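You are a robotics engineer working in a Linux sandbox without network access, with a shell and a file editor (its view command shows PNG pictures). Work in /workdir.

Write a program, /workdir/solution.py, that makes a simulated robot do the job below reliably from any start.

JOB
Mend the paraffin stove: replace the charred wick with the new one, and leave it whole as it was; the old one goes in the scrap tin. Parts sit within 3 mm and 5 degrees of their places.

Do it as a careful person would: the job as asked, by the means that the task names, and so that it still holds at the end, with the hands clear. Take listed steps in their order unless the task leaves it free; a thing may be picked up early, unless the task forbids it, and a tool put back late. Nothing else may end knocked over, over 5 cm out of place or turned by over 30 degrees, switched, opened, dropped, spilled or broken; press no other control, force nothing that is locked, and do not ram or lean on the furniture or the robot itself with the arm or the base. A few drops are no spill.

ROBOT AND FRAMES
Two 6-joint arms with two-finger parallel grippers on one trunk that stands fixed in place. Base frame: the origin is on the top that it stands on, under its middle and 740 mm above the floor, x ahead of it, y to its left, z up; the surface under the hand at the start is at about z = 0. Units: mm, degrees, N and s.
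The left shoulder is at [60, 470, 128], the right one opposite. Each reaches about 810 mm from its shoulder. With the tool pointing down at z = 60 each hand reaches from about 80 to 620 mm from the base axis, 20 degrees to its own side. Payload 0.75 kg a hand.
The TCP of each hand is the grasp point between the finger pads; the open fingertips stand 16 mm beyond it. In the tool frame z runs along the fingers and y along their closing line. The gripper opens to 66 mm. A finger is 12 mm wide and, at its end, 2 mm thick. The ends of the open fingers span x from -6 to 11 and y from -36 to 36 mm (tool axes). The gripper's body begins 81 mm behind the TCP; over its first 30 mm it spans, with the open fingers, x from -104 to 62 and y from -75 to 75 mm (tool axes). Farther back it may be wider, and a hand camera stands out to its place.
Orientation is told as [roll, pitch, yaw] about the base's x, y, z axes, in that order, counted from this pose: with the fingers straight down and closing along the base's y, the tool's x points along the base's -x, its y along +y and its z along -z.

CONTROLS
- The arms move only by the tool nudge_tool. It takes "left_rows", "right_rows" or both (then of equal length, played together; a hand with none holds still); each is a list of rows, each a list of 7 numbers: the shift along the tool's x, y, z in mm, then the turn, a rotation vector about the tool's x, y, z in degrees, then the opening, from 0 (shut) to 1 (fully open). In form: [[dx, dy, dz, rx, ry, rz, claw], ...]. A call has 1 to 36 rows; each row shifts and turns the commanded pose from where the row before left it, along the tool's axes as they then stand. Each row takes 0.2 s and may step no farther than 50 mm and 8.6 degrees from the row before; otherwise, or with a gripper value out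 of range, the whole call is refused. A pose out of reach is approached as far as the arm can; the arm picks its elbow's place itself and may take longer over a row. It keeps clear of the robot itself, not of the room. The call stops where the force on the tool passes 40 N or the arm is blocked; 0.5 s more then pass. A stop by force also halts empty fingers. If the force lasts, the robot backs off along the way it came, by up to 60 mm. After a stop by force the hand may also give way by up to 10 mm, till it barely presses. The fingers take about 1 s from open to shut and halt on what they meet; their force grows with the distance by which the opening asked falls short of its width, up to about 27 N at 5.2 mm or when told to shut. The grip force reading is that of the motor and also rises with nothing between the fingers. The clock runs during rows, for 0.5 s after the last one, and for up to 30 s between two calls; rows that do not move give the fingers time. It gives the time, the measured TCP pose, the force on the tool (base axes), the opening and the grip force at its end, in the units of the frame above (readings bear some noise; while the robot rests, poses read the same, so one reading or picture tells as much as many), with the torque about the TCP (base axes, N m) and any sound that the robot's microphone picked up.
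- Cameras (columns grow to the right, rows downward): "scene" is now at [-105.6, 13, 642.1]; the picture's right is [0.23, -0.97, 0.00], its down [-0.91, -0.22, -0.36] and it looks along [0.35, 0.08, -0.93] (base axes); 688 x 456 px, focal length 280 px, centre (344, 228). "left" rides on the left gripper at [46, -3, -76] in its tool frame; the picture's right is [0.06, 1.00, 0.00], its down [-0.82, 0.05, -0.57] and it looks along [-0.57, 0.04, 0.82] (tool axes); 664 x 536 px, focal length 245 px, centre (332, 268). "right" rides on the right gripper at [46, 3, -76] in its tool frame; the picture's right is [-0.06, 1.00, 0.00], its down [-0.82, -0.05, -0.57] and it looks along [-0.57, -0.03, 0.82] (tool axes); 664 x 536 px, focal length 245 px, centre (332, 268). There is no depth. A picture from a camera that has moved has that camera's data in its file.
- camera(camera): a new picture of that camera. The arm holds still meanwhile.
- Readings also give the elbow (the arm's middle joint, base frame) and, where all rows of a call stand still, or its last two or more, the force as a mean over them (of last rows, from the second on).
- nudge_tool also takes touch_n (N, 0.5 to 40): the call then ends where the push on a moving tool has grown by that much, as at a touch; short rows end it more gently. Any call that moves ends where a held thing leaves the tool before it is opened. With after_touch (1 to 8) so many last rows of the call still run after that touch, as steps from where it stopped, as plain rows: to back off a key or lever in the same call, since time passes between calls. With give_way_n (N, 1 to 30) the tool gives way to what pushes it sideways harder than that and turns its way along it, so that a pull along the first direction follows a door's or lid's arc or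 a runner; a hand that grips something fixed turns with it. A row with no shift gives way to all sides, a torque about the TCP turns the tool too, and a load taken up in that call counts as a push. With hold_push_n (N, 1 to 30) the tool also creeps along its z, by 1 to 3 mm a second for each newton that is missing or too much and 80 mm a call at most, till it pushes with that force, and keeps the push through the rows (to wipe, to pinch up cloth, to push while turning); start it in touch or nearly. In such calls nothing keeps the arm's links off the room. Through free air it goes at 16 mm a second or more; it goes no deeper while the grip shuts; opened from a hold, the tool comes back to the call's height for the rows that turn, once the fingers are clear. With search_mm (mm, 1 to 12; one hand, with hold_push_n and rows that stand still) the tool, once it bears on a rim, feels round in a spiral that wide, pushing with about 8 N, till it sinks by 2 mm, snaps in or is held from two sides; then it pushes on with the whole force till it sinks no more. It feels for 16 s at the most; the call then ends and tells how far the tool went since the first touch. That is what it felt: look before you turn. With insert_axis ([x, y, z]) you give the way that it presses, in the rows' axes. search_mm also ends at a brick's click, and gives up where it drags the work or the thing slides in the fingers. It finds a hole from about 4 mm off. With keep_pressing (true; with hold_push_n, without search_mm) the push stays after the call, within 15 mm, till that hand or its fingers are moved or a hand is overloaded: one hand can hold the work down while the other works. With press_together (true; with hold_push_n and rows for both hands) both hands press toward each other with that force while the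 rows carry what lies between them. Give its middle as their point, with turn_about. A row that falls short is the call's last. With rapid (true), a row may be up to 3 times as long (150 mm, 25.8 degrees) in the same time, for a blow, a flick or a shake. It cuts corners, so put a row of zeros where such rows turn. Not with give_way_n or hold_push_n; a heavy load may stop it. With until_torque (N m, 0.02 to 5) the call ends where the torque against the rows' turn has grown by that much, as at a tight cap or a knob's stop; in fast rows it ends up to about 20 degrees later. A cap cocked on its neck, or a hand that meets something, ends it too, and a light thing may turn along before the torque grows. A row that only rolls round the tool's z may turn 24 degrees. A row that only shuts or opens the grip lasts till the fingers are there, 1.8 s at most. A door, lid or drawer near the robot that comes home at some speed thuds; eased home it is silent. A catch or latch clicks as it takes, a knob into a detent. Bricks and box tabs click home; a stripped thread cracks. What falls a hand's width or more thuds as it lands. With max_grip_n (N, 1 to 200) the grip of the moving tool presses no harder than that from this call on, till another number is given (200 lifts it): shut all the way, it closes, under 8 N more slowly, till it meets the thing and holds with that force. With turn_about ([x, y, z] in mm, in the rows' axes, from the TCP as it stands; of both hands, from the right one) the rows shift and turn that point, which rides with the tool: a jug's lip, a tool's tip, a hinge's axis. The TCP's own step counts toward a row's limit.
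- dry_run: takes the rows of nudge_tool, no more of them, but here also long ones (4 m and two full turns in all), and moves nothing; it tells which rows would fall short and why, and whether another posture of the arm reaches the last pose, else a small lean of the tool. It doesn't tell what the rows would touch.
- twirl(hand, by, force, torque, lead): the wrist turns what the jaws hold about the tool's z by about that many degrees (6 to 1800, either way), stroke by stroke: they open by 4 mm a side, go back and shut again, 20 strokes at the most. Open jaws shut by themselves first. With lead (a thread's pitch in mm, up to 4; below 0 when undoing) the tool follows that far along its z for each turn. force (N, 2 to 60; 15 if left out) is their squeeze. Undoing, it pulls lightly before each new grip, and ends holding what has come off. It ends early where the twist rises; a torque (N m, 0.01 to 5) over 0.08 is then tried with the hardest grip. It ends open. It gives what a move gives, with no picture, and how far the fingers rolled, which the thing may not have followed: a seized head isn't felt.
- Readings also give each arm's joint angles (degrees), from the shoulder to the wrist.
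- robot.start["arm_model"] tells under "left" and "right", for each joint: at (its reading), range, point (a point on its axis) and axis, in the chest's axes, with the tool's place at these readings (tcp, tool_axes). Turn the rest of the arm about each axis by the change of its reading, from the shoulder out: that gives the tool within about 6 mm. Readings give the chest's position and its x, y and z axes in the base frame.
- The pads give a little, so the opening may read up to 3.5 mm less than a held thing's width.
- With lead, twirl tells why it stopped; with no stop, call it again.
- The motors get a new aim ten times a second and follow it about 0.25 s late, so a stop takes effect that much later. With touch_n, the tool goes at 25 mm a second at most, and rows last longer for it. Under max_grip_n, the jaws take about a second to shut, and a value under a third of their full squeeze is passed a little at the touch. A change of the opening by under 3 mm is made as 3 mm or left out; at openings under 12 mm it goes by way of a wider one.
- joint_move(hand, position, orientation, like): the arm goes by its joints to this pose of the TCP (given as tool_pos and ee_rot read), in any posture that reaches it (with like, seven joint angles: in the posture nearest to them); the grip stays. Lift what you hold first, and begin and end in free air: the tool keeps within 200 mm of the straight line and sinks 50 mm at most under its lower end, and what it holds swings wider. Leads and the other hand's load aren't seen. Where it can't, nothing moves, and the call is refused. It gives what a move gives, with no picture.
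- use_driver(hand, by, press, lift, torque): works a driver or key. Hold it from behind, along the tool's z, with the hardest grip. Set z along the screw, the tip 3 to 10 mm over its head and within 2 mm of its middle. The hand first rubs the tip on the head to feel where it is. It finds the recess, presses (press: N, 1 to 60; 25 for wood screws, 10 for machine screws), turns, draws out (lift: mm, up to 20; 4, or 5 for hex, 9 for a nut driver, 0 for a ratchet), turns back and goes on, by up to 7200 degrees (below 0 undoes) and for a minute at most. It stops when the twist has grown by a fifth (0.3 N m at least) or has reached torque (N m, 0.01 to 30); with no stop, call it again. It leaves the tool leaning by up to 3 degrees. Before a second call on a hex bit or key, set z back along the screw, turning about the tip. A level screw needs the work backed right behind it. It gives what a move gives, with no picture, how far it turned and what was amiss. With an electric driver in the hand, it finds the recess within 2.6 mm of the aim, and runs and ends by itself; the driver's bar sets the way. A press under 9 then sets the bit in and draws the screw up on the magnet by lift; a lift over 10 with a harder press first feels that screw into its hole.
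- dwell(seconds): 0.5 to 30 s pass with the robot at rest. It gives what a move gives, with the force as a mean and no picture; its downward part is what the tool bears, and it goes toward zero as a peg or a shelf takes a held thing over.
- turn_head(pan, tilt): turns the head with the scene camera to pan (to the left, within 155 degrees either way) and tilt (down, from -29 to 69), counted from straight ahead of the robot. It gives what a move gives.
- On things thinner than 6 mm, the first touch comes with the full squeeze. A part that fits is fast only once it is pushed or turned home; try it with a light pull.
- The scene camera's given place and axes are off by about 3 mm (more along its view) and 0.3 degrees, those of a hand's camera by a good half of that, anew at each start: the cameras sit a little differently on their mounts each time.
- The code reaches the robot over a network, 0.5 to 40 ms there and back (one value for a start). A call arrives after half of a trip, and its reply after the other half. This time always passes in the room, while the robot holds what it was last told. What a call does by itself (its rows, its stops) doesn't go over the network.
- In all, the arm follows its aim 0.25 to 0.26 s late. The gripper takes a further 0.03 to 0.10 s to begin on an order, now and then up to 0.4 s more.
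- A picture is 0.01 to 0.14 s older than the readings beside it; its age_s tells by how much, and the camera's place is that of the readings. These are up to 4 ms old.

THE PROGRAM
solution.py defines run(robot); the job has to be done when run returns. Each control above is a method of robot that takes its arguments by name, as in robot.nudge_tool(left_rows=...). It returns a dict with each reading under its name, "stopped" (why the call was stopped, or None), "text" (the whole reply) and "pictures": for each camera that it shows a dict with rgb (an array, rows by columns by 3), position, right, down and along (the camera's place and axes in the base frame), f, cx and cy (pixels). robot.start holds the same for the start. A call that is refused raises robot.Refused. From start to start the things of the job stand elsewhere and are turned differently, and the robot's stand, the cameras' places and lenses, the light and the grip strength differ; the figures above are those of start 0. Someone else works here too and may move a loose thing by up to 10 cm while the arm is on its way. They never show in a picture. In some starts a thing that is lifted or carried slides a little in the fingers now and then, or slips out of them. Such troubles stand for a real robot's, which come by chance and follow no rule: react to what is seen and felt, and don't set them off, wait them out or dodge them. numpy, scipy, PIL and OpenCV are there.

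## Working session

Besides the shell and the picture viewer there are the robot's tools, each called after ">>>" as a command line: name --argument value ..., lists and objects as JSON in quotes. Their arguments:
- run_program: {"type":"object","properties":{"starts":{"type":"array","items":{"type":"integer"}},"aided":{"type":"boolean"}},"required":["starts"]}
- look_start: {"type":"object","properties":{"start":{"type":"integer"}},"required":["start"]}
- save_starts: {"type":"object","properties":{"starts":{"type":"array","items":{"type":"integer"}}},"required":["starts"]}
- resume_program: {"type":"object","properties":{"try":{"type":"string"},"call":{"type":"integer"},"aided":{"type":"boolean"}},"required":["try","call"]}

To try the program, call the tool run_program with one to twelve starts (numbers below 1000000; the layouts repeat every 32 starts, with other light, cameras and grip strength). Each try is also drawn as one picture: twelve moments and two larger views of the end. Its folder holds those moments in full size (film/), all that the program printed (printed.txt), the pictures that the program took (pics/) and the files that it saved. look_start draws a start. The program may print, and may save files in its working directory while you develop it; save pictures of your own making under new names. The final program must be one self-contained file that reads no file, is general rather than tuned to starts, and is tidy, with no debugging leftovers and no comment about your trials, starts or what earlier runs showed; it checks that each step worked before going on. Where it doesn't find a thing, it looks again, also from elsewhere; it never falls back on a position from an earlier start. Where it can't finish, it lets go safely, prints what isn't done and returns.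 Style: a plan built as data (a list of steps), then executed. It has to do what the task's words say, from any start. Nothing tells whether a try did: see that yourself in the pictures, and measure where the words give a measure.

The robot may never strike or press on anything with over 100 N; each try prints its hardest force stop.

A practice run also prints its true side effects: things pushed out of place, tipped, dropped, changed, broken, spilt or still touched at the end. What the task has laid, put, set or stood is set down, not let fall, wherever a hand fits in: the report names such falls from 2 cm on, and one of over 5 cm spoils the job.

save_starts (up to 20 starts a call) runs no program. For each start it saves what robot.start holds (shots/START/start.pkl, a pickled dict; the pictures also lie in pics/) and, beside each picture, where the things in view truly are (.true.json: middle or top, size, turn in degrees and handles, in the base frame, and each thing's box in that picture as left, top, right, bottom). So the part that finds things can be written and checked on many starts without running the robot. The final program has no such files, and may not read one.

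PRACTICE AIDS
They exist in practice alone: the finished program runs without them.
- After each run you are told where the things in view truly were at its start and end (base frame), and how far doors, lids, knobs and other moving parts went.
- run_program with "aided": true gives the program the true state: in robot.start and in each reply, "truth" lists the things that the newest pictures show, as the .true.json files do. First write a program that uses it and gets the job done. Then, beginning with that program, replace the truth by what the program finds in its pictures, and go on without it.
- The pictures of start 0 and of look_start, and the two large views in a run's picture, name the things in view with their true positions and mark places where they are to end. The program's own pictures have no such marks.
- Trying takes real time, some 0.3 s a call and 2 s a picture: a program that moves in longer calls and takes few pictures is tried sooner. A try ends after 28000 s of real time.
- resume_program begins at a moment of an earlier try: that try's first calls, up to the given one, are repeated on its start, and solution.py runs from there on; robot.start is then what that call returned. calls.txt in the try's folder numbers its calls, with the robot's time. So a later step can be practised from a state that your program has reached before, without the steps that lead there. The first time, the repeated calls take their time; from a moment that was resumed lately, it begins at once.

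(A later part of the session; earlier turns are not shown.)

```bash
cd /workdir; cat src/a_core.py src/b_vision.py
```

```text
"""Mend the paraffin stove: strip it, swap the wick, and build it up again.

The arms' readings are some millimetres and degrees off, so every grasp and every fit is aimed by
matching the parts' outlines in the hand camera's picture. Units: mm and degrees; poses are 4 x 4.
"""
import math
from dataclasses import dataclass

import cv2
import numpy as np
from scipy.spatial import ConvexHull
from scipy.spatial.distance import cdist
from scipy.spatial.transform import Rotation


class Trouble(Exception):
    """A step that can't be finished."""


# ---------------------------------------------------------------- poses

UP = np.array([0.0, 0.0, 1.0])


def turn(axis, degrees):
    c, s = math.cos(math.radians(degrees)), math.sin(math.radians(degrees))
    if axis == "x":
        return np.array([[1, 0, 0], [0, c, -s], [0, s, c]])
    if axis == "y":
        return np.array([[c, 0, s], [0, 1, 0], [-s, 0, c]])
    return np.array([[c, -s, 0], [s, c, 0], [0, 0, 1]])


def pose(position=(0, 0, 0), rotation=np.eye(3)):
    T = np.eye(4)
    T[:3, :3], T[:3, 3] = rotation, position
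    return T


def inverse(T):
    return pose(-T[:3, :3].T @ T[:3, 3], T[:3, :3].T)


def carry(T, points):
    return np.asarray(points, float) @ T[:3, :3].T + T[:3, 3]


def rotvec(R):
    return Rotation.from_matrix(R).as_rotvec()


def twist(x):
    """The pose of a rotation vector (radians) and a shift."""
    return pose(x[3:], Rotation.from_rotvec(x[:3]).as_matrix())


def untwist(T):
    return np.r_[rotvec(T[:3, :3]), T[:3, 3]]


def nudged(T, x):
    """T turned about its own origin and shifted, both in the outer frame's axes."""
    return pose(T[:3, 3] + x[3:], Rotation.from_rotvec(x[:3]).as_matrix() @ T[:3, :3])


def raised(T, height):
    return pose(T[:3, 3] + height * UP, T[:3, :3])


def between(A, B, share):
    return nudged(A, share * np.r_[rotvec(B[:3, :3] @ A[:3, :3].T), B[:3, 3] - A[:3, 3]])


def steps(A, B, spacing):
    """Poses on the straight way from A to B, without A."""
    turned = math.degrees(np.linalg.norm(rotvec(B[:3, :3] @ A[:3, :3].T)))
    count = max(1, math.ceil(max(np.linalg.norm(B[:3, 3] - A[:3, 3]) / spacing, turned / 6)))
    return [between(A, B, (i + 1) / count) for i in range(count)]


def heading(T):
    return math.degrees(math.atan2(T[1, 0] - T[0, 1], T[0, 0] + T[1, 1]))


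def tilt(T):
    return math.degrees(math.acos(np.clip(T[2, 2], -1, 1)))


def upright(position, yaw=0.0):
    return pose(position, turn("z", yaw))


def wrapped(degrees, period=360.0):
    return (degrees + period / 2) % period - period / 2


def flat_grid(reach, pitch):
    """Points of a level grid that reaches so far to each side."""
    x, y = np.meshgrid(*(np.arange(-r, r + pitch / 2, pitch) for r in np.broadcast_to(reach, 2)))
    return np.c_[x.ravel(), y.ravel(), np.zeros(x.size)]


def spread(degrees, mm):
    """A covariance of a twist from its standard deviations."""
    return np.diag(np.r_[np.radians(np.broadcast_to(degrees, 3)), np.broadcast_to(mm, 3)] ** 2)


def into_camera(camera, point):
    """Maps a twist about a point (outer axes) to the same twist in the camera's frame."""
    back = camera[:3, :3].T
    lever = np.cross(np.eye(3), camera[:3, 3] - point).T
    return np.block([[back, np.zeros((3, 3))], [back @ lever, back]])


# ---------------------------------------------------------------- the arms' geometry

SIDES = {"left": 1.0, "right": -1.0}
FINGERS_DOWN = np.diag([-1.0, 1.0, -1.0])
TOOL_AXES = np.array([[0.0, 0, 1], [0, 1, 0], [-1, 0, 0]])
UPPER_ARM, FOREARM, HAND_LENGTH = np.array([59.55, 0, 300]), 300.0, 199.7
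JOINT_LOW = np.array([-172, -100, 24, -170, 12, -170])
JOINT_HIGH = np.array([172, 67, 172, 170, 122, 170])


def shoulder(side):
    return np.array([60, 470 * SIDES[side], 128])


def linkage(side, q):
    """The tool's pose, the elbow and the wrist at these six joint angles."""
    s = -SIDES[side]
    R = turn("z", s * q[0]) @ turn("y", q[1])
    elbow = shoulder(side) + R @ UPPER_ARM
    R = R @ turn("y", q[2] - 90)
    wrist = elbow + FOREARM * R[:, 0]
    R = R @ turn("x", s * q[3]) @ turn("y", q[4]) @ turn("x", s * q[5])
    return pose(wrist + HAND_LENGTH * R[:, 0], R @ TOOL_AXES), elbow, wrist


def forward(side, q):
    return linkage(side, q)[0]


def joints_for(side, T):
    """Joint angles for a tool pose; a pose beyond reach gets a stretched elbow."""
    s = -SIDES[side]
    w = T[:3, 3] - HAND_LENGTH * T[:3, 2] - shoulder(side)
    upper, crank = np.linalg.norm(UPPER_ARM), math.atan2(UPPER_ARM[0], UPPER_ARM[2])
    bend = math.acos(np.clip((w @ w - upper**2 - FOREARM**2) / (2 * upper * FOREARM), -1, 1))
    sweep = math.atan2(w[1], w[0])
    lift = math.atan2(math.hypot(w[0], w[1]), w[2]) - crank
    lift -= math.atan2(FOREARM * math.sin(bend), upper + FOREARM * math.cos(bend))
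    arm = turn("z", math.degrees(sweep)) @ turn("y", math.degrees(lift + bend + crank) - 90)
    M = arm.T @ T[:3, :3] @ TOOL_AXES.T
    wrist = s * math.atan2(M[1, 0], -M[2, 0]), math.acos(np.clip(M[0, 0], -1, 1)), s * math.atan2(M[0, 1], M[0, 2])
    return np.degrees([s * sweep, lift, bend + crank, *wrist])


def ease(q):
    """How many degrees the joints are from the ends of their useful ranges."""
    return min((q - JOINT_LOW).min(), (JOINT_HIGH - q).min())


def joint_twists(side, q):
    """The tool's twist (about the TCP, base axes) for one degree of each joint."""
    T = forward(side, q)
    moved = [forward(side, q + 0.01 * step) for step in np.eye(6)]
    return np.array([np.r_[rotvec(M[:3, :3] @ T[:3, :3].T), M[:3, 3] - T[:3, 3]] for M in moved]).T / 0.01


def bearing(side, point):
    d = np.asarray(point[:2]) - shoulder(side)[:2]
    return math.degrees(math.atan2(d[1], d[0]))


def tool_axes(azimuth, lean):
    """Fingers down and leaning toward the azimuth, closing level across it."""
    return turn("z", azimuth) @ turn("y", -lean) @ FINGERS_DOWN



# The robot's bulk, as rows of (x, y, z, radius).

def chain(start, end, radius, count):
    return np.c_[np.linspace(start, end, count), np.full(count, radius)]


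def moved_balls(T, balls):
    return np.c_[carry(T, balls[:, :3]), balls[:, 3]]


FINGER_BALLS = np.array([[4, 2, 9, 8], [3, 8, -9, 14], [0, 15, -32, 24], [-5, 24, -60, 28]], float)
PALM_BALLS = np.array([[x, y, -98, 24] for x in (-80, -50, -20, 10, 38) for y in (-52, -18, 18, 52)]
                      + [[0, 0, -130, 42], [0, 0, -165, 42], [0, 0, -200, 42], [-70, 0, -130, 42]], float)
TRUNK_BALLS = np.vstack([[0, 0, 20, 55], chain((-10, 0, 60), (-110, 0, 600), 34, 16),
                         *(chain((60, y, 30), (60, y, 130), 68, 3) for y in (-470, 470))])


def arm_balls(side, q, gap):
    """The upper arm, and everything beyond the elbow."""
    T, elbow, wrist = linkage(side, q)
    finger = FINGER_BALLS + [0, gap / 2, 0, 0]
    gripper = moved_balls(T, np.vstack([finger, finger * [1, -1, 1, 1], PALM_BALLS]))
    middle = (elbow + wrist) / 2
    return (np.vstack([chain(shoulder(side), elbow, 30, 8), chain(elbow, middle, 36, 4)[:-1]]),
            np.vstack([chain(middle, wrist, 30, 4), gripper]))

# ---------------------------------------------------------------- shapes and their outlines

UNSEEN, SMOOTH, SHARP = -1, 0, 1


class Shape:
    """A body of revolution about z, with any flat-sided pieces.

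    section: its (radius, height, kind) corners, anticlockwise. lines: straight edges as (start, end,
    normals of the two faces that meet there). blocks: convex pieces as half spaces; they hide things.
    """

    def __init__(self, section=(), lines=(), blocks=()):
        section = np.reshape(np.array(section, float), (-1, 3))
        self.corners, self.kinds = section[:, :2], section[:, 2]
        self.lines, self.blocks = lines, blocks
        self.hull = half_spaces(np.vstack([self.corners, self.corners * [-1, 1]])) if len(section) else None
        extremes = np.vstack([self.corners, *([math.hypot(*line[0][:2]), line[0][2]] for line in lines)])
        self.radius, self.height = extremes.max(0)

    def bulk(self):
        """Balls of no size that fill the cylinder round the shape."""
        a = np.radians(np.arange(0, 360, 22.5))
        level = np.vstack([[0, 0], np.c_[np.cos(a), np.sin(a)], np.c_[np.cos(a), np.sin(a)][::2] / 2]) * self.radius
        heights = np.linspace(0, self.height, 2 + int(self.height / 40))
        return np.array([[x, y, z, 0] for z in heights for x, y in level])

    def distance(self, points):
        """How far each point is, at the least, from the shape's bulk."""
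        gaps = [(points @ planes[:, :3].T + planes[:, 3]).max(1) for planes in self.blocks]
        if self.hull is not None:
            gaps.append((np.c_[np.hypot(*points.T[:2]), points[:, 2]] @ self.hull[:, :2].T + self.hull[:, 2]).max(1))
        return np.min(gaps, axis=0)

    def round_outline(self, eye, pitch):
        """Rows of (corner, next corner, share, angle, tangent), about `pitch` radians apart to the eye."""
        corners, rows = self.corners, [np.zeros((0, 7))]
        sides = np.diff(corners, axis=0)
        normals = np.c_[sides[:, 1], -sides[:, 0]] / np.linalg.norm(sides, axis=1)[:, None]
        away, toward = math.hypot(eye[0], eye[1]), math.atan2(eye[1], eye[0])
        for i, (r, z) in enumerate(corners):
            if r <= 0 or self.kinds[i] == UNSEEN:
                continue
            distance = max(30.0, math.hypot(away - r / 2, eye[2] - z))
            count = int(np.clip(2 * math.pi * r / distance / pitch, 16, 200))
            a = (np.arange(count) + 0.5) * 2 * math.pi / count
            first, second = (n[0] * (away * np.cos(a) - r) + n[1] * (eye[2] - z) > 0
                             for n in normals[[i - 1, i % len(normals)]])
            a = a[first | second if self.kinds[i] == SHARP else first ^ second] + toward
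            rows.append(np.c_[np.full((len(a), 2), i), 0 * a, a, -np.sin(a), np.cos(a), 0 * a])
        for i, ((r, z), side, n) in enumerate(zip(corners, sides, normals)):
            if n[0] < 0.05 or self.kinds[i] == self.kinds[i + 1] == UNSEEN:
                continue
            graze = (r - n[1] / n[0] * (eye[2] - z)) / max(away, 1e-6)
            if abs(graze) < 1:
                for a in (toward - math.acos(graze), toward + math.acos(graze)):
                    out = np.array([math.cos(a), math.sin(a), 0])
                    along = side[0] * out + side[1] * UP
                    t = self.shares(r * out + z * UP - eye, along, pitch)
                    rows.append(np.c_[np.tile([i, i + 1], (len(t), 1)), t, np.tile([a, *along], (len(t), 1))])
        return np.vstack(rows)

    @staticmethod
    def shares(ray, along, pitch):
        ray = ray + along / 2
        seen = math.sqrt(max((along @ along) * (ray @ ray) - (along @ ray) ** 2, 0)) / (ray @ ray)
        count = int(np.clip(seen / pitch, 1, 200))
        return (np.arange(count) + 0.5) / count

    def outline(self, eye, pitch):
        """Points on the edges and silhouettes that face the eye, with their tangents."""
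        rows = self.round_outline(eye, pitch)
        first, second = self.corners[rows[:, 0].astype(int)], self.corners[rows[:, 1].astype(int)]
        r, z = (first + (second - first) * rows[:, 2:3]).T
        points, tangents = [np.c_[r * np.cos(rows[:, 3]), r * np.sin(rows[:, 3]), z]], [rows[:, 4:]]
        for start, end, *normals in self.lines:
            if any((eye - start) @ n > 0 for n in normals):
                t = self.shares(start - eye, end - start, pitch)
                points.append(start + t[:, None] * (end - start))
                tangents.append(np.tile(end - start, (len(t), 1)))
        return np.vstack(points), np.vstack(tangents)

    def hides(self, points, eye, skin=1.5):
        """Whether the shape lies between each point and the eye."""
        length = np.linalg.norm(eye - points, axis=1)[:, None]
        ray = (eye - points) / length
        r, z = self.corners[:-1].T
        dr, dz = np.diff(self.corners, axis=0).T
        dz = np.where(np.abs(dz) < 1e-3, 1e-3, dz)
        u0, u1 = (points[:, 2:] - z) / dz, ray[:, 2:] / dz
        r0, r1 = r + dr * u0, dr * u1
        a = (ray[:, :2] ** 2).sum(1)[:, None] - r1**2
        b = (points[:, :2] * ray[:, :2]).sum(1)[:, None] - r0 * r1
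        square = b * b - a * ((points[:, :2] ** 2).sum(1)[:, None] - r0**2)
        hidden = np.zeros(len(points), bool)
        for sign in (-1, 1):
            t = (sign * np.sqrt(np.maximum(square, 0)) - b) / np.where(a == 0, 1e-12, a)
            hidden |= ((square > 0) & (t > skin) & (t < length) & (np.abs(u0 + u1 * t - 0.5) <= 0.5)).any(1)
        for planes in self.blocks:
            slope = ray @ planes[:, :3].T
            t = -(points @ planes[:, :3].T + planes[:, 3]) / np.where(slope == 0, 1e-12, slope)
            enter = np.maximum(np.where(slope < 0, t, -np.inf).max(1), skin)
            hidden |= enter < np.minimum(np.where(slope >= 0, t, np.inf).min(1), length[:, 0])
        return hidden


def half_spaces(points):
    return np.unique(ConvexHull(points).equations.round(6), axis=0)


def plate(section, half_width, yaw):
    """Edges and half spaces of an upright plate with this anticlockwise (x, z) section."""
    R, lines = turn("z", yaw), []
    corners = np.array([[x, 0, z] for x, z in section], float) @ R.T
    sides = np.roll(corners, -1, axis=0) - corners
    across = R[:, 1] * half_width
    normals = np.cross(across, sides)
    for i, (corner, side) in enumerate(zip(corners, sides)):
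        lines += [(corner + a, corner + side + a, normals[i], a) for a in (across, -across)]
        lines.append((corner - across, corner + across, normals[i], normals[i - 1]))
    return lines, half_spaces(np.vstack([corners + across, corners - across]))


# ---------------------------------------------------------------- matching outlines in a picture

FINGER_EDGES = np.array([[16.1, 19.0, -22], [8.9, 0.37, 16.4], [-1.1, 0.08, 15.7], [-24.7, 6.6, -50]])
FINGER_HULLS = (np.vstack([FINGER_EDGES, [[9, 2, 16.4], [20, 4, -33], [20, 27, -33], [-25, 30, -58]]]),
                np.array([[x, y, z] for x, z in ((20, -33), (27, -45), (5, -75), (-30, -85)) for y in (5, 50)]))


SLANTS = 16


def hidden(points, items):
    """Which points of the camera's frame lie behind any of the (shape, pose) items."""
    behind = np.zeros(len(points), bool)
    for shape, T in items:
        back = inverse(T)
        behind[~behind] = shape.hides(carry(back, points[~behind]), back[:3, 3])
    return behind


def camera_pose(picture):
    axes = np.c_[picture["right"], picture["down"], picture["along"]]
    return pose(picture["position"], Rotation.from_matrix(axes).as_matrix())


class View:
    """A picture, prepared for finding edges. Its methods take points in the camera's frame."""

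    def __init__(self, picture):
        self.focal, self.centre = picture["f"], np.array([picture["cx"], picture["cy"]]) - 0.5
        self.image = cv2.GaussianBlur(picture["rgb"].astype(np.float32), (0, 0), 0.8)
        level = np.sqrt(cv2.GaussianBlur(self.image.mean(2), (0, 0), 2.0) + 15)[..., None] / 10
        self.slopes = [cv2.Sobel(self.image, -1, dx, 1 - dx, ksize=1) / (2 * level) for dx in (1, 0)]
        self.free = np.zeros(self.image.shape[:2], bool)
        self.free[3:-3, 3:-3] = True
        self.slants = {}

    def mask_fingers(self, mount, gap):
        mask = np.zeros(self.free.shape, np.uint8)
        for hull in FINGER_HULLS:
            for side in (-1, 1):
                pixels = self.project(carry(inverse(mount), (hull + [0, gap / 2, 0]) * [1, side, 1]))
                cv2.fillConvexPoly(mask, cv2.convexHull(pixels.round().astype(np.int32)), 1)
        self.free &= cv2.dilate(mask, np.ones((7, 7), np.uint8)) == 0

    def mask_balls(self, centres, radii):
        mask = np.zeros(self.free.shape, np.uint8)
        for centre, pixel, radius in zip(centres, self.project(centres).round().astype(int), radii):
            if centre[2] > radius:
                cv2.circle(mask, pixel.tolist(), int(self.focal * radius * np.linalg.norm(centre) / centre[2] ** 2), 1, -1)
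        self.free &= mask == 0

    def project(self, points):
        return self.focal * points[..., :2] / np.maximum(points[..., 2:], 1.0) + self.centre

    def sample(self, layer, pixels):
        x, y = np.moveaxis(pixels, -1, 0).astype(np.float32)
        return cv2.remap(layer, x, y, cv2.INTER_LINEAR, borderMode=cv2.BORDER_REFLECT)

    def cells(self, points):
        column, row = np.moveaxis(self.project(points).round().astype(int), -1, 0)
        return np.clip(row, 0, self.free.shape[0] - 1), np.clip(column, 0, self.free.shape[1] - 1)

    def shows(self, points):
        return (points[..., 2] > 15) & self.free[self.cells(points)]

    def outline(self, items, spacing):
        """Points on the outline of (shape, pose) items that these leave open, and its normals in the picture."""
        found = [[carry(T, p), t @ T[:3, :3].T] for shape, T in items
                 for p, t in [shape.outline(inverse(T)[:3, 3], spacing / self.focal)]]
        points, tangents = (np.vstack(column) for column in zip(*found))
        keep = ~hidden(points, items) & (points[:, 2] > 15)
        points, tangents = points[keep], tangents[keep]
        along = self.project(points + 1e-3 * tangents) - self.project(points)
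        along /= np.maximum(np.linalg.norm(along, axis=1), 1e-12)[:, None]
        return points, np.c_[-along[:, 1], along[:, 0]]

    def marks(self, items, others=(), spacing=4.0):
        """The visible outline of the items: its points, their pixels and normals there."""
        points, normals = self.outline(items, spacing)
        keep = self.shows(points) & ~hidden(points, others)
        return points[keep], self.project(points[keep]), normals[keep]

    def edges(self, pixels, normals, reach):
        """How far along each normal the nearest clear edge lies, and its weight from 0 to 1."""
        offsets = np.arange(-reach - 1, reach + 1.01, 0.5)
        along = np.c_[normals[:, 1], -normals[:, 0]]
        slope = sum(self.sample(layer, (pixels + k * along)[:, None] + offsets[:, None] * normals[:, None])
                    * normals[:, axis, None, None] for axis, layer in enumerate(self.slopes) for k in (-1.5, 0, 1.5))
        size = np.linalg.norm(slope, axis=2) / 3
        middle = size[:, 2:-2]
        merit = ((middle >= size[:, 1:-3]) & (middle > size[:, 3:-1])) * middle / (middle + 8)
        merit *= np.exp(-0.5 * (offsets[2:-2] / (0.6 * reach)) ** 2)
        best, row = merit.argmax(1) + 2, np.arange(len(size))
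        before, peak, after = size[row, best - 2], size[row, best], size[row, best + 2]
        fraction = np.clip((before - after) / (2 * np.minimum(before - 2 * peak + after, -1e-6)), -0.5, 0.5)
        return offsets[best] + fraction, (merit.max(1) > 0) * peak**2 / (peak**2 + 9)

    def edginess(self, points, normals, width):
        """For each row of points, how well edges of about the right slant lie within a width of them."""
        if width not in self.slants:
            (gx, gy), layers = self.slopes, []
            for a in np.arange(SLANTS) * math.pi / SLANTS:
                c, s = math.cos(a), math.sin(a)
                size = np.maximum(np.linalg.norm(c * gx + s * gy, axis=2) - np.linalg.norm(c * gy - s * gx, axis=2), 0)
                layer = cv2.dilate(size / (size + 4), np.ones((width | 1, width | 1)))
                layers.append(np.where(self.free, cv2.GaussianBlur(layer, (0, 0), 0.3 * width + 0.4), 0.3))
            self.slants[width] = np.array(layers, np.float32)
        slant = np.round(np.arctan2(normals[:, 1], normals[:, 0]) * SLANTS / math.pi).astype(int) % SLANTS
        return self.slants[width][(slant, *self.cells(points))].mean(-1)

    def leverage(self, points, normals):
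        """How many pixels each point moves along its normal for a twist in the camera's frame."""
        depth = points[:, 2:]
        g = self.focal * np.c_[normals / depth, -(normals * points[:, :2]).sum(1)[:, None] / depth**2]
        return np.c_[np.cross(points, g), g]

    def slid(self, items, others, covariance, count=4):
        """Likely motions of the items within their covariance, by sliding the outline over the picture."""
        points, pixels, normals = self.marks(items, others, spacing=7.0)
        if len(points) < 10:
            return []
        J = self.leverage(np.tile(points.mean(0), (2, 1)), np.eye(2))
        scatter = J @ covariance @ J.T
        reach = min(3 * math.sqrt(scatter.diagonal().max()), 60)
        if reach < 4:
            return []
        gain = covariance @ J.T @ np.linalg.inv(scatter)
        steps = np.arange(-reach, reach + 0.1, 1.5)
        twists = np.stack(np.meshgrid(steps, steps), -1).reshape(-1, 2) @ gain.T
        moved = points + np.cross(twists[:, None, :3], points) + twists[:, None, 3:]
        merit = self.edginess(moved, normals, 1).reshape(len(steps), -1)
        peaks = np.flatnonzero(merit >= cv2.dilate(merit, np.ones((3, 3))))
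        return [twist(twists[i]) for i in peaks[np.argsort(-merit.flat[peaks])][:count]]

    def scattered(self, items, others, covariance, middle, count=6):
        """The likeliest of many random motions round a middle one."""
        points, _, normals = self.marks([(shape, middle @ T) for shape, T in items], others, spacing=7.0)
        if len(points) < 10:
            return []
        twists = np.random.default_rng(0).multivariate_normal(np.zeros(6), covariance, 6000, method="eigh")
        moved = points + np.cross(twists[:, None, :3], points) + twists[:, None, 3:]
        return [twist(twists[i]) @ middle for i in np.argsort(-self.edginess(moved, normals, 3))[:count]]

    def match(self, items, covariance, others=()):
        """The rigid motion of the items, within a covariance, that lays their outline on the edges."""
        covariance = covariance + spread(0.01, 0.01)
        stiffness = np.linalg.inv(covariance)

        def best_of(motions, *rivals):
            return max([*rivals, *(self.refine(items, others, m, stiffness) for m in motions)], key=lambda m: m.merit)

        best = best_of([np.eye(4), *self.slid(items, others, covariance)])
        for share in (1.5, 0.5, 0.2):
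            if best.score < 0.7:
                middle = best.motion if share < 1 else np.eye(4)
                best = best_of(self.scattered(items, others, share * covariance, middle), best)
        return best

    def sweep(self, items, camera, middle, reach, yaws=(0,), grain=2, others=(), count=10):
        """Places, the best first, within reach of a middle, where the items stand on the table.

        The items' poses are counted from their foot. Gives (match, the foot's pose) pairs.
        """
        back, peaks = inverse(camera), []
        pitch = grain * np.linalg.norm(camera[:3, 3] - [*middle[:2], 0]) / self.focal
        shifts = pitch * flat_grid(7.5, 1)
        for cell in flat_grid(np.ceil(np.divide(reach, 16 * pitch) - 0.5), 1) * 16 * pitch + [*middle[:2], 0]:
            for yaw in yaws:
                points, normals = self.outline([(s, back @ upright(cell, yaw) @ T) for s, T in items], 2.0 * grain)
                if len(points) >= 10:
                    merit = self.edginess(points + (shifts @ back[:3, :3].T)[:, None], normals, grain + 1)
                    peaks.append((merit.max(), upright(cell + shifts[merit.argmax()], yaw)))
        found = []
        for _, foot in sorted(peaks, key=lambda peak: -peak[0])[:count]:
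            by_foot = into_camera(camera, foot[:3, 3])
            looseness = spread((0.3, 0.3, 5), (3 * pitch, 3 * pitch, 2))
            match = self.refine([(s, back @ foot @ T) for s, T in items], others, np.eye(4),
                                np.linalg.inv(by_foot @ looseness @ by_foot.T))
            foot = camera @ match.motion @ back @ foot
            found.append((match, upright([*foot[:2, 3], 0], heading(foot))))
        return sorted(found, key=lambda pair: -pair[0].merit)

    def refine(self, items, others, motion, stiffness):
        for reach in (7, 5, 4, 3, 2, 2):
            points, normals = self.outline([(shape, motion @ T) for shape, T in items], 4.0)
            seen = self.shows(points) & ~hidden(points, others)
            if seen.sum() < 10:
                return Match(motion, np.linalg.inv(stiffness))
            points, normals = points[seen], normals[seen]
            pixels = self.project(points)
            offsets, clear = self.edges(pixels, normals, reach)
            J, step, so_far = self.leverage(points, normals), np.zeros(6), untwist(motion)
            for _ in range(5):
                weights = clear / (1 + ((offsets - J @ step) / (0.25 * reach)) ** 2) ** 2 / max(1.0, 0.3 * reach) ** 2
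                information = J.T @ (J * weights[:, None]) + stiffness
                step = np.linalg.solve(information, J.T @ (weights * offsets) - stiffness @ so_far)
            motion = twist(step) @ motion
        score = float(np.mean(clear * np.exp(-0.5 * ((offsets - J @ step) / 0.7) ** 2)))
        surprise = untwist(motion) @ stiffness @ untwist(motion)
        return Match(motion, np.linalg.inv(information), score, seen.mean(), surprise)


@dataclass
class Match:
    motion: np.ndarray
    covariance: np.ndarray
    score: float = 0.0  # the share of the visible outline that lies on an edge
    seen: float = 0.0  # the share of the outline that is visible
    surprise: float = 0.0

    @property
    def merit(self):
        return self.score * min(1.0, 0.5 + self.seen) - 0.003 * self.surprise
```

```bash
kill -- -$(cat /tmp/bash_jobs.1000/005655d3526b/pid); cd /workdir; cat src/c_parts.py src/d_hand.py
```

```text
# ---------------------------------------------------------------- the parts

TANK = Shape([(0, 0, -1), (98, 0, -1), (100, 3, -1), (100, 38.4, 0), (99.1, 41.7, 0), (96.6, 45, 0), (59.9, 60, 1),
              (55.9, 72, 1), (55.9, 84, 1), (51.7, 84, 1), (49.85, 80.9, 1), (49.85, 72, 1), (17.9, 72, 1),
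              (17.9, 113.5, 0), (16.7, 116, 1), (0, 116, -1)])
WICK = Shape([(18.5, 0, -1), (22.45, 0, 1), (22.45, 50.4, 0), (21.4, 52, 1), (19.6, 52, 0), (18.5, 50.5, 1),
              (18.5, 0, -1)])
CHARRED = Shape(np.insert(np.c_[WICK.corners, WICK.kinds], 2, (22.45, 38, 1), axis=0))
COLLAR = Shape([(23, 0, -1), (29.6, 0, 1), (29.6, 29.9, 1), (26.1, 30, 1), (26.1, 53.4, 1), (24.15, 56.2, 0),
                (20.2, 56.5, 1), (20.2, 53, -1), (23, 53, -1), (23, 0, -1)])
INNER = Shape([(13.3, 0, -1), (16.4, 0, 0), (17.9, 1.5, 0), (17.9, 80, 1), (14.7, 80.1, 1), (13.3, 77.8, 1),
               (13.3, 0, -1)])
OUTER = Shape([(26.4, 0, -1), (29.7, 0, 1), (29.7, 86, 1), (26.4, 86, 1), (26.4, 0, -1)])
SPREADER = Shape([(0, 0, -1), (11.3, 0, 1), (12.7, 2.5, 0), (12.7, 8.9, -1), (28.3, 8.9, 1), (28.3, 12, 1),
                  (6.8, 15.2, 1), (6.8, 30.4, 0), (5.5, 33, 1), (0, 33, -1)])
DRUM = Shape([(45, 0, -1), (49.2, 0, 1), (49.2, 172, 1), (45.8, 172, 1), (25.85, 172, 1), (25.85, 170, -1),
              (45, 170, -1), (45, 0, -1)])
FINS = [plate([(30, 12), (62, 12), (85, 26), (85, 34), (30, 34)], 4, yaw) for yaw in (45, 135, 225, 315)]
SUPPORT = Shape([(50.2, 0, -1), (54.9, 0, 1), (54.9, 12, 1), (50.2, 12, -1), (50.2, 0, -1)],
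                [line for lines, _ in FINS for line in lines], [block for _, block in FINS])


def tin_shape(length=60.0, width=50.0, height=30.0, wall=3.0, floor=4.0, rounding=8.0):
    lines, walls = [], []
    for yaw, out, half in ((0, length, width), (90, width, length), (180, length, width), (270, width, length)):
        R = turn("z", yaw)
        for x, z, facing in ((out, height, UP), (out - wall, height, UP), (out - wall, floor, -R[:, 0])):
            lines.append((R @ [x, rounding - half, z], R @ [x, half - rounding, z], facing))
        corners = [[x, y, z] for x in (out - wall, out) for y in (-half, half) for z in (0, height)]
        walls.append(half_spaces(corners @ R.T))
    return Shape(lines=lines, blocks=walls)


TIN = tin_shape()
EASEL = plate([(-96.5, 0), (96.5, 0), (52, 265)], 210, 0)
LEAFLET = Shape(lines=EASEL[0], blocks=[EASEL[1]])


@dataclass(frozen=True)
class Fit:
    """How a part sits on the stove, and how it is held."""
    shape: Shape
    seat: float  # the height of its foot on the stove
    mouth: float  # the height at which its foot meets the part that guides it
    pads: float  # the height of the finger pads above its foot
    width: float  # between the fingers
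    across: float = 0.0  # from its axis to the middle of the grip
    force: float = 200.0
    finned: bool = False  # held along one of four fins
    pinched: bool = False  # held by its lid, so that it blinds the hand's camera


PARTS = {
    "new wick": Fit(WICK, seat=72, mouth=116, pads=38, width=44, force=15),
    "charred wick": Fit(CHARRED, seat=72, mouth=116, pads=38, width=44, force=15),
    "collar": Fit(COLLAR, seat=72, mouth=124, pads=42, width=51),
    "inner flame tube": Fit(INNER, seat=116, mouth=127, pads=62, width=34.5),
    "outer flame tube": Fit(OUTER, seat=102, mouth=128.5, pads=68, width=58),
    "flame spreader": Fit(SPREADER, seat=187, mouth=196, pads=24.5, width=12.5),
    "drum": Fit(DRUM, seat=72, mouth=84, pads=162, width=24, across=36, pinched=True),
    "pan support": Fit(SUPPORT, seat=232, mouth=244, pads=29, width=54.5, across=57.5, finned=True),
}


@dataclass(eq=False)
class Thing:
    name: str
    shape: Shape
    pose: np.ndarray = None
    base: "Thing" = None  # what it sits on or in, if not the table

    @property
    def place(self):
        return self.pose[:3, 3]

    @property
    def fit(self):
        return PARTS[self.name]


class Rig:
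    """The robot and its newest readings."""

    def __init__(self, robot):
        self.robot, self.state = robot, robot.start

    def call(self, name, **arguments):
        self.state = getattr(self.robot, name)(**arguments)
        return self.state

    def picture(self, camera):
        return self.robot.camera(camera=camera)["pictures"][camera]

# ---------------------------------------------------------------- one hand

FULL_GAP = 66.0
PAD = np.array([3.5, 0.0, 10.0])  # where the fingers bear, in the tool's frame
SAG = np.array([0, 0.45, 0.45, 0, 0.3, 0])  # how far the joints hang below their command
DRIFT = spread(0.5, 1.5)  # the part of the readings' error that changes with posture


class Hand:
    """An arm and its camera. Poses are true ones, in the base frame, unless they are called readings.

    The readings' error is estimated by a Kalman filter over six joint offsets, a shift of the whole arm
    and a twist that drifts with posture. The joints' friction acts as slack, which each move takes up.
    """

    def __init__(self, rig, side, picture):
        self.rig, self.side = rig, side
        self.claw, self.held, self.hold = 1.0, None, None
        self.slack = np.array([0.12, 0.5, 0.3, 0.15, 0.15, 0.15])
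        self.aim, self.play = self.joints(), np.zeros(6)
        self.error, self.last_look = np.zeros(15), self.aim
        self.doubt = np.diag(np.r_[1.0, 0.6, 0.8, 1.5, 2.0, 2.0, 3.0, 3.0, 3.0, np.sqrt(DRIFT.diagonal())] ** 2)
        self.mount = inverse(self.reading()) @ camera_pose(picture)

    # -- where it is

    def read(self, name):
        return self.rig.state[f"{self.side}_{name}"]

    def reading(self):
        turned = Rotation.from_euler("xyz", self.read("ee_rot"), degrees=True).as_matrix()
        return pose(self.read("tool_pos"), turned @ FINGERS_DOWN)

    def joints(self):
        return joints_for(self.side, self.reading())

    def error_map(self, q):
        return np.c_[joint_twists(self.side, q), np.eye(6)[:, 3:], np.eye(6)]

    def pose_at(self, q):
        return nudged(forward(self.side, q), self.error_map(q) @ self.error)

    def pose(self):
        return self.pose_at(self.joints())

    def joints_to(self, goal):
        q = joints_for(self.side, goal)
        for _ in range(2):
            q = joints_for(self.side, nudged(goal, -self.error_map(q) @ self.error))
        return q

    def load(self):
        """The pose of the thing in the fingers."""
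        return self.pose() @ self.hold

    def burden(self):
        return self.held and (self.held.shape, self.hold)

    def bulk(self):
        balls = [*arm_balls(self.side, self.joints(), self.read("finger_gap"))]
        if self.held:
            balls.append(moved_balls(self.load(), self.held.shape.bulk() + [0, 0, 0, 10]))
        return np.vstack(balls)

    # -- seeing

    def calibrate(self, picture):
        """Finds where the camera sits on the hand, from the edges of the fingers."""
        lines = []
        for side in (-1, 1):
            corners = (FINGER_EDGES + [0, self.read("finger_gap") / 2, 0]) * [1, side, 1]
            lines += [(a, b, self.mount[:3, 3] - a) for a, b in zip(corners, corners[1:])]
        found = View(picture).match([(Shape(lines=lines), inverse(self.mount))], spread(0.15, (1.3, 1.3, 2.3)))
        if found.score > 0.6:
            self.mount = self.mount @ inverse(found.motion)
        return found.score > 0.6

    def look(self):
        view = View(self.rig.picture(self.side))
        view.mask_fingers(self.mount, self.read("finger_gap"))
        self.let_drift(np.abs(self.joints() - self.last_look).max())
        self.last_look = self.joints()
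        return view

    def let_drift(self, degrees):
        keep = np.r_[np.ones(9), np.full(6, math.exp(-0.03 - degrees / 40))]
        self.error *= keep
        self.doubt *= np.outer(keep, keep)
        self.doubt[9:, 9:] += DRIFT * (1 - keep[-1] ** 2)

    def in_camera(self, things):
        back = inverse(self.pose() @ self.mount)
        return [(t.shape, inverse(self.mount) @ self.hold if t is self.held else back @ t.pose) for t in things]

    def find(self, view, things, others, looseness, least=0.4):
        """Matches things that stand together; corrects them, within their looseness, and the hand."""
        tool = self.pose()
        camera = tool @ self.mount
        by_hand = -into_camera(camera, tool[:3, 3]) @ self.error_map(self.joints())
        by_thing = into_camera(camera, things[0].pose[:3, 3])
        prior = by_hand @ self.doubt @ by_hand.T + by_thing @ looseness @ by_thing.T
        found = view.match(self.in_camera(things), prior, self.in_camera(t for t in others if t not in things))
        if found.merit < least:
            return False
        gain = self.doubt @ by_hand.T @ np.linalg.inv(prior)
        self.error += gain @ untwist(found.motion)
        self.doubt -= gain @ (prior - found.covariance) @ gain.T
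        if looseness.any():
            motion = self.pose() @ self.mount @ found.motion @ inverse(camera)
            for thing in things:
                thing.pose = motion @ thing.pose
        return True

    def find_load(self, view, others, looseness, least=0.4):
        """Matches the thing in the fingers and corrects how it is held."""
        by_thing = into_camera(self.mount, PAD)
        found = view.match(self.in_camera([self.held]), by_thing @ looseness @ by_thing.T,
                           self.in_camera(t for t in others if t is not self.held))
        if found.merit >= least:
            self.hold = self.mount @ found.motion @ inverse(self.mount) @ self.hold
        return found.merit >= least

    def learn_load(self, seen):
        """Takes in where another camera has seen the thing in the fingers."""
        tool, true = self.pose(), seen @ inverse(self.hold)
        self.error[9:] += np.r_[rotvec(true[:3, :3] @ tool[:3, :3].T), true[:3, 3] - tool[:3, 3]]

    # -- moving

    def anchor(self):
        """In free air: takes the place that the arm has come to as its aim."""
        q = self.joints()
        self.aim, self.play = q, np.clip(self.aim + self.play - q, -self.slack, self.slack)

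    def run(self, path, pace=25.0, rest=0, take_up=1.0, **options):
        """Moves the aim through these joint angles, at up to `pace` mm a row."""
        rows = []
        for q in path:
            here = forward(self.side, self.aim + self.play - SAG)
            self.play = take_up * np.where(np.abs(q - self.aim) > 0.03, np.sign(q - self.aim) * self.slack, self.play)
            self.aim = np.array(q, float)
            step = untwist(inverse(here) @ forward(self.side, self.aim + self.play - SAG))
            count = max(1, math.ceil(max(np.linalg.norm(step[3:]) / pace, math.degrees(np.linalg.norm(step[:3])) / 6)))
            for i in range(count):
                shift = Rotation.from_rotvec(-step[:3] * i / count).apply(step[3:] / count)
                rows.append([*shift.tolist(), *np.degrees(step[:3] / count).tolist(), self.claw])
        rows += [[0.0] * 6 + [self.claw]] * rest
        for i in range(0, len(rows), 36):
            stopped = self.rig.call("nudge_tool", **{f"{self.side}_rows": rows[i:i + 36]}, **options)["stopped"]
            if stopped:
                self.anchor()
                raise Trouble(f"the {self.side} hand was stopped: {stopped}")

    def relax(self):
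        """Stops pressing on whatever it touches."""
        self.run([self.joints()], pace=8.0, take_up=0.0)

    def follow(self, tools, pace=25.0):
        """Through free air, along these poses."""
        self.anchor()
        self.run([self.joints_to(T) for T in tools], pace)

    def glide(self, goal, pace=15.0):
        self.follow(steps(self.pose(), goal, 20.0), pace)

    def big_joint_step(self, q, point, shift):
        """The change of the three big joints that shifts a point of the tool's frame."""
        twists = joint_twists(self.side, q)[:, :3].T
        rates = twists[:, 3:] + np.cross(twists[:, :3], forward(self.side, q)[:3, :3] @ point)
        return np.r_[np.linalg.solve(rates.T, shift), 0, 0, 0]

    def above(self, goal, point, height):
        """The pose from which the big joints alone lower a point of the tool's frame to its goal."""
        q = self.joints_to(goal)
        T = self.pose_at(q + self.big_joint_step(q, point, height * UP))
        return nudged(T, np.r_[0, 0, 0, carry(goal, point) + height * UP - carry(T, point)])

    def trim(self, point, goal, tolerance=0.45, tries=6):
        """Brings a point of the tool's frame to a goal by the big joints, as the wrist moves in jerks."""
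        for attempt in range(tries):
            self.anchor()
            miss = goal - carry(self.pose(), point)
            if np.linalg.norm(miss * [1, 1, 0.25]) < tolerance * (1 + 0.15 * attempt):
                break
            self.run([self.aim + self.big_joint_step(self.aim, point, miss)], pace=8.0)

    def settle(self, goal, point, tolerance=0.45):
        """Comes to a pose in free air: first in its turn, then exactly with one point."""
        for _ in range(3):
            if np.abs(self.joints_to(goal) - self.joints())[3:].max() < 0.7:
                break
            self.glide(goal)
        self.trim(point, carry(goal, point), tolerance)

    def creep(self, point, goal, step, patience=4.5):
        """Moves a point of the tool's frame up or down to a goal, steering at each step; False if held up."""
        self.anchor()
        wanted = carry(self.pose(), point)[2]
        way = math.copysign(1, goal[2] - wanted)
        while True:
            miss = goal - carry(self.pose(), point)
            if way * miss[2] < 0.8:
                return True
            if way * (wanted - goal[2] + miss[2]) > patience:
                return False
            rise = way * min(step, max(way * miss[2], 1.5))
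            wanted += rise
            shift = np.r_[0.8 * np.clip(miss[:2], -2, 2), rise]
            self.run([self.aim + self.big_joint_step(self.aim, point, shift)], pace=8.0)

    def slide(self, point, height, patience=7.0):
        """Moves a guided point of the tool's frame up or down to a height, without steering; False if held up."""
        way = math.copysign(1, height - carry(self.pose(), point)[2])
        while True:
            at, aimed = carry(self.pose(), point)[2], self.pose_at(self.aim)
            if way * (height - at) < 0.8:
                return True
            if way * (carry(aimed, point)[2] - at) > patience:
                return False
            rise = way * np.clip(way * (height - at), 2.5, 8.0)
            self.run([self.joints_to(T) for T in steps(aimed, raised(aimed, rise), 4.0)], pace=5.0)

    def shake(self):
        """A small, dying shake about the aim, which frees a part that binds."""
        middle, swing = self.aim, np.array([0.25, -0.45, 0.35, 0.3, 0.3, 0.2])
        self.run([middle + size * swing for size in (1, -1, 0.7, -0.7, 0.4, -0.4, 0)], pace=4.0)

    def gauge_slack(self):
        """Measures the big joints' slack by how far a swing there and back falls short."""
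        swing = np.array([1.5, -1.5, 1.5, 0, 0, 0])
        self.anchor()
        middle, ends = self.aim, []
        for sign in (1, -1, 1):
            self.run([middle + sign * swing], pace=8.0)
            ends.append(self.joints())
        short = np.abs(swing) - np.abs(ends[0] + ends[2] - 2 * ends[1]) / 4
        self.slack[:3] = np.clip(self.slack + short, 0.05, 1.2)[:3]

    def set_gap(self, gap, **options):
        self.claw = float(np.clip(gap / FULL_GAP, 0, 1))
        self.run([], rest=3, **options)
```

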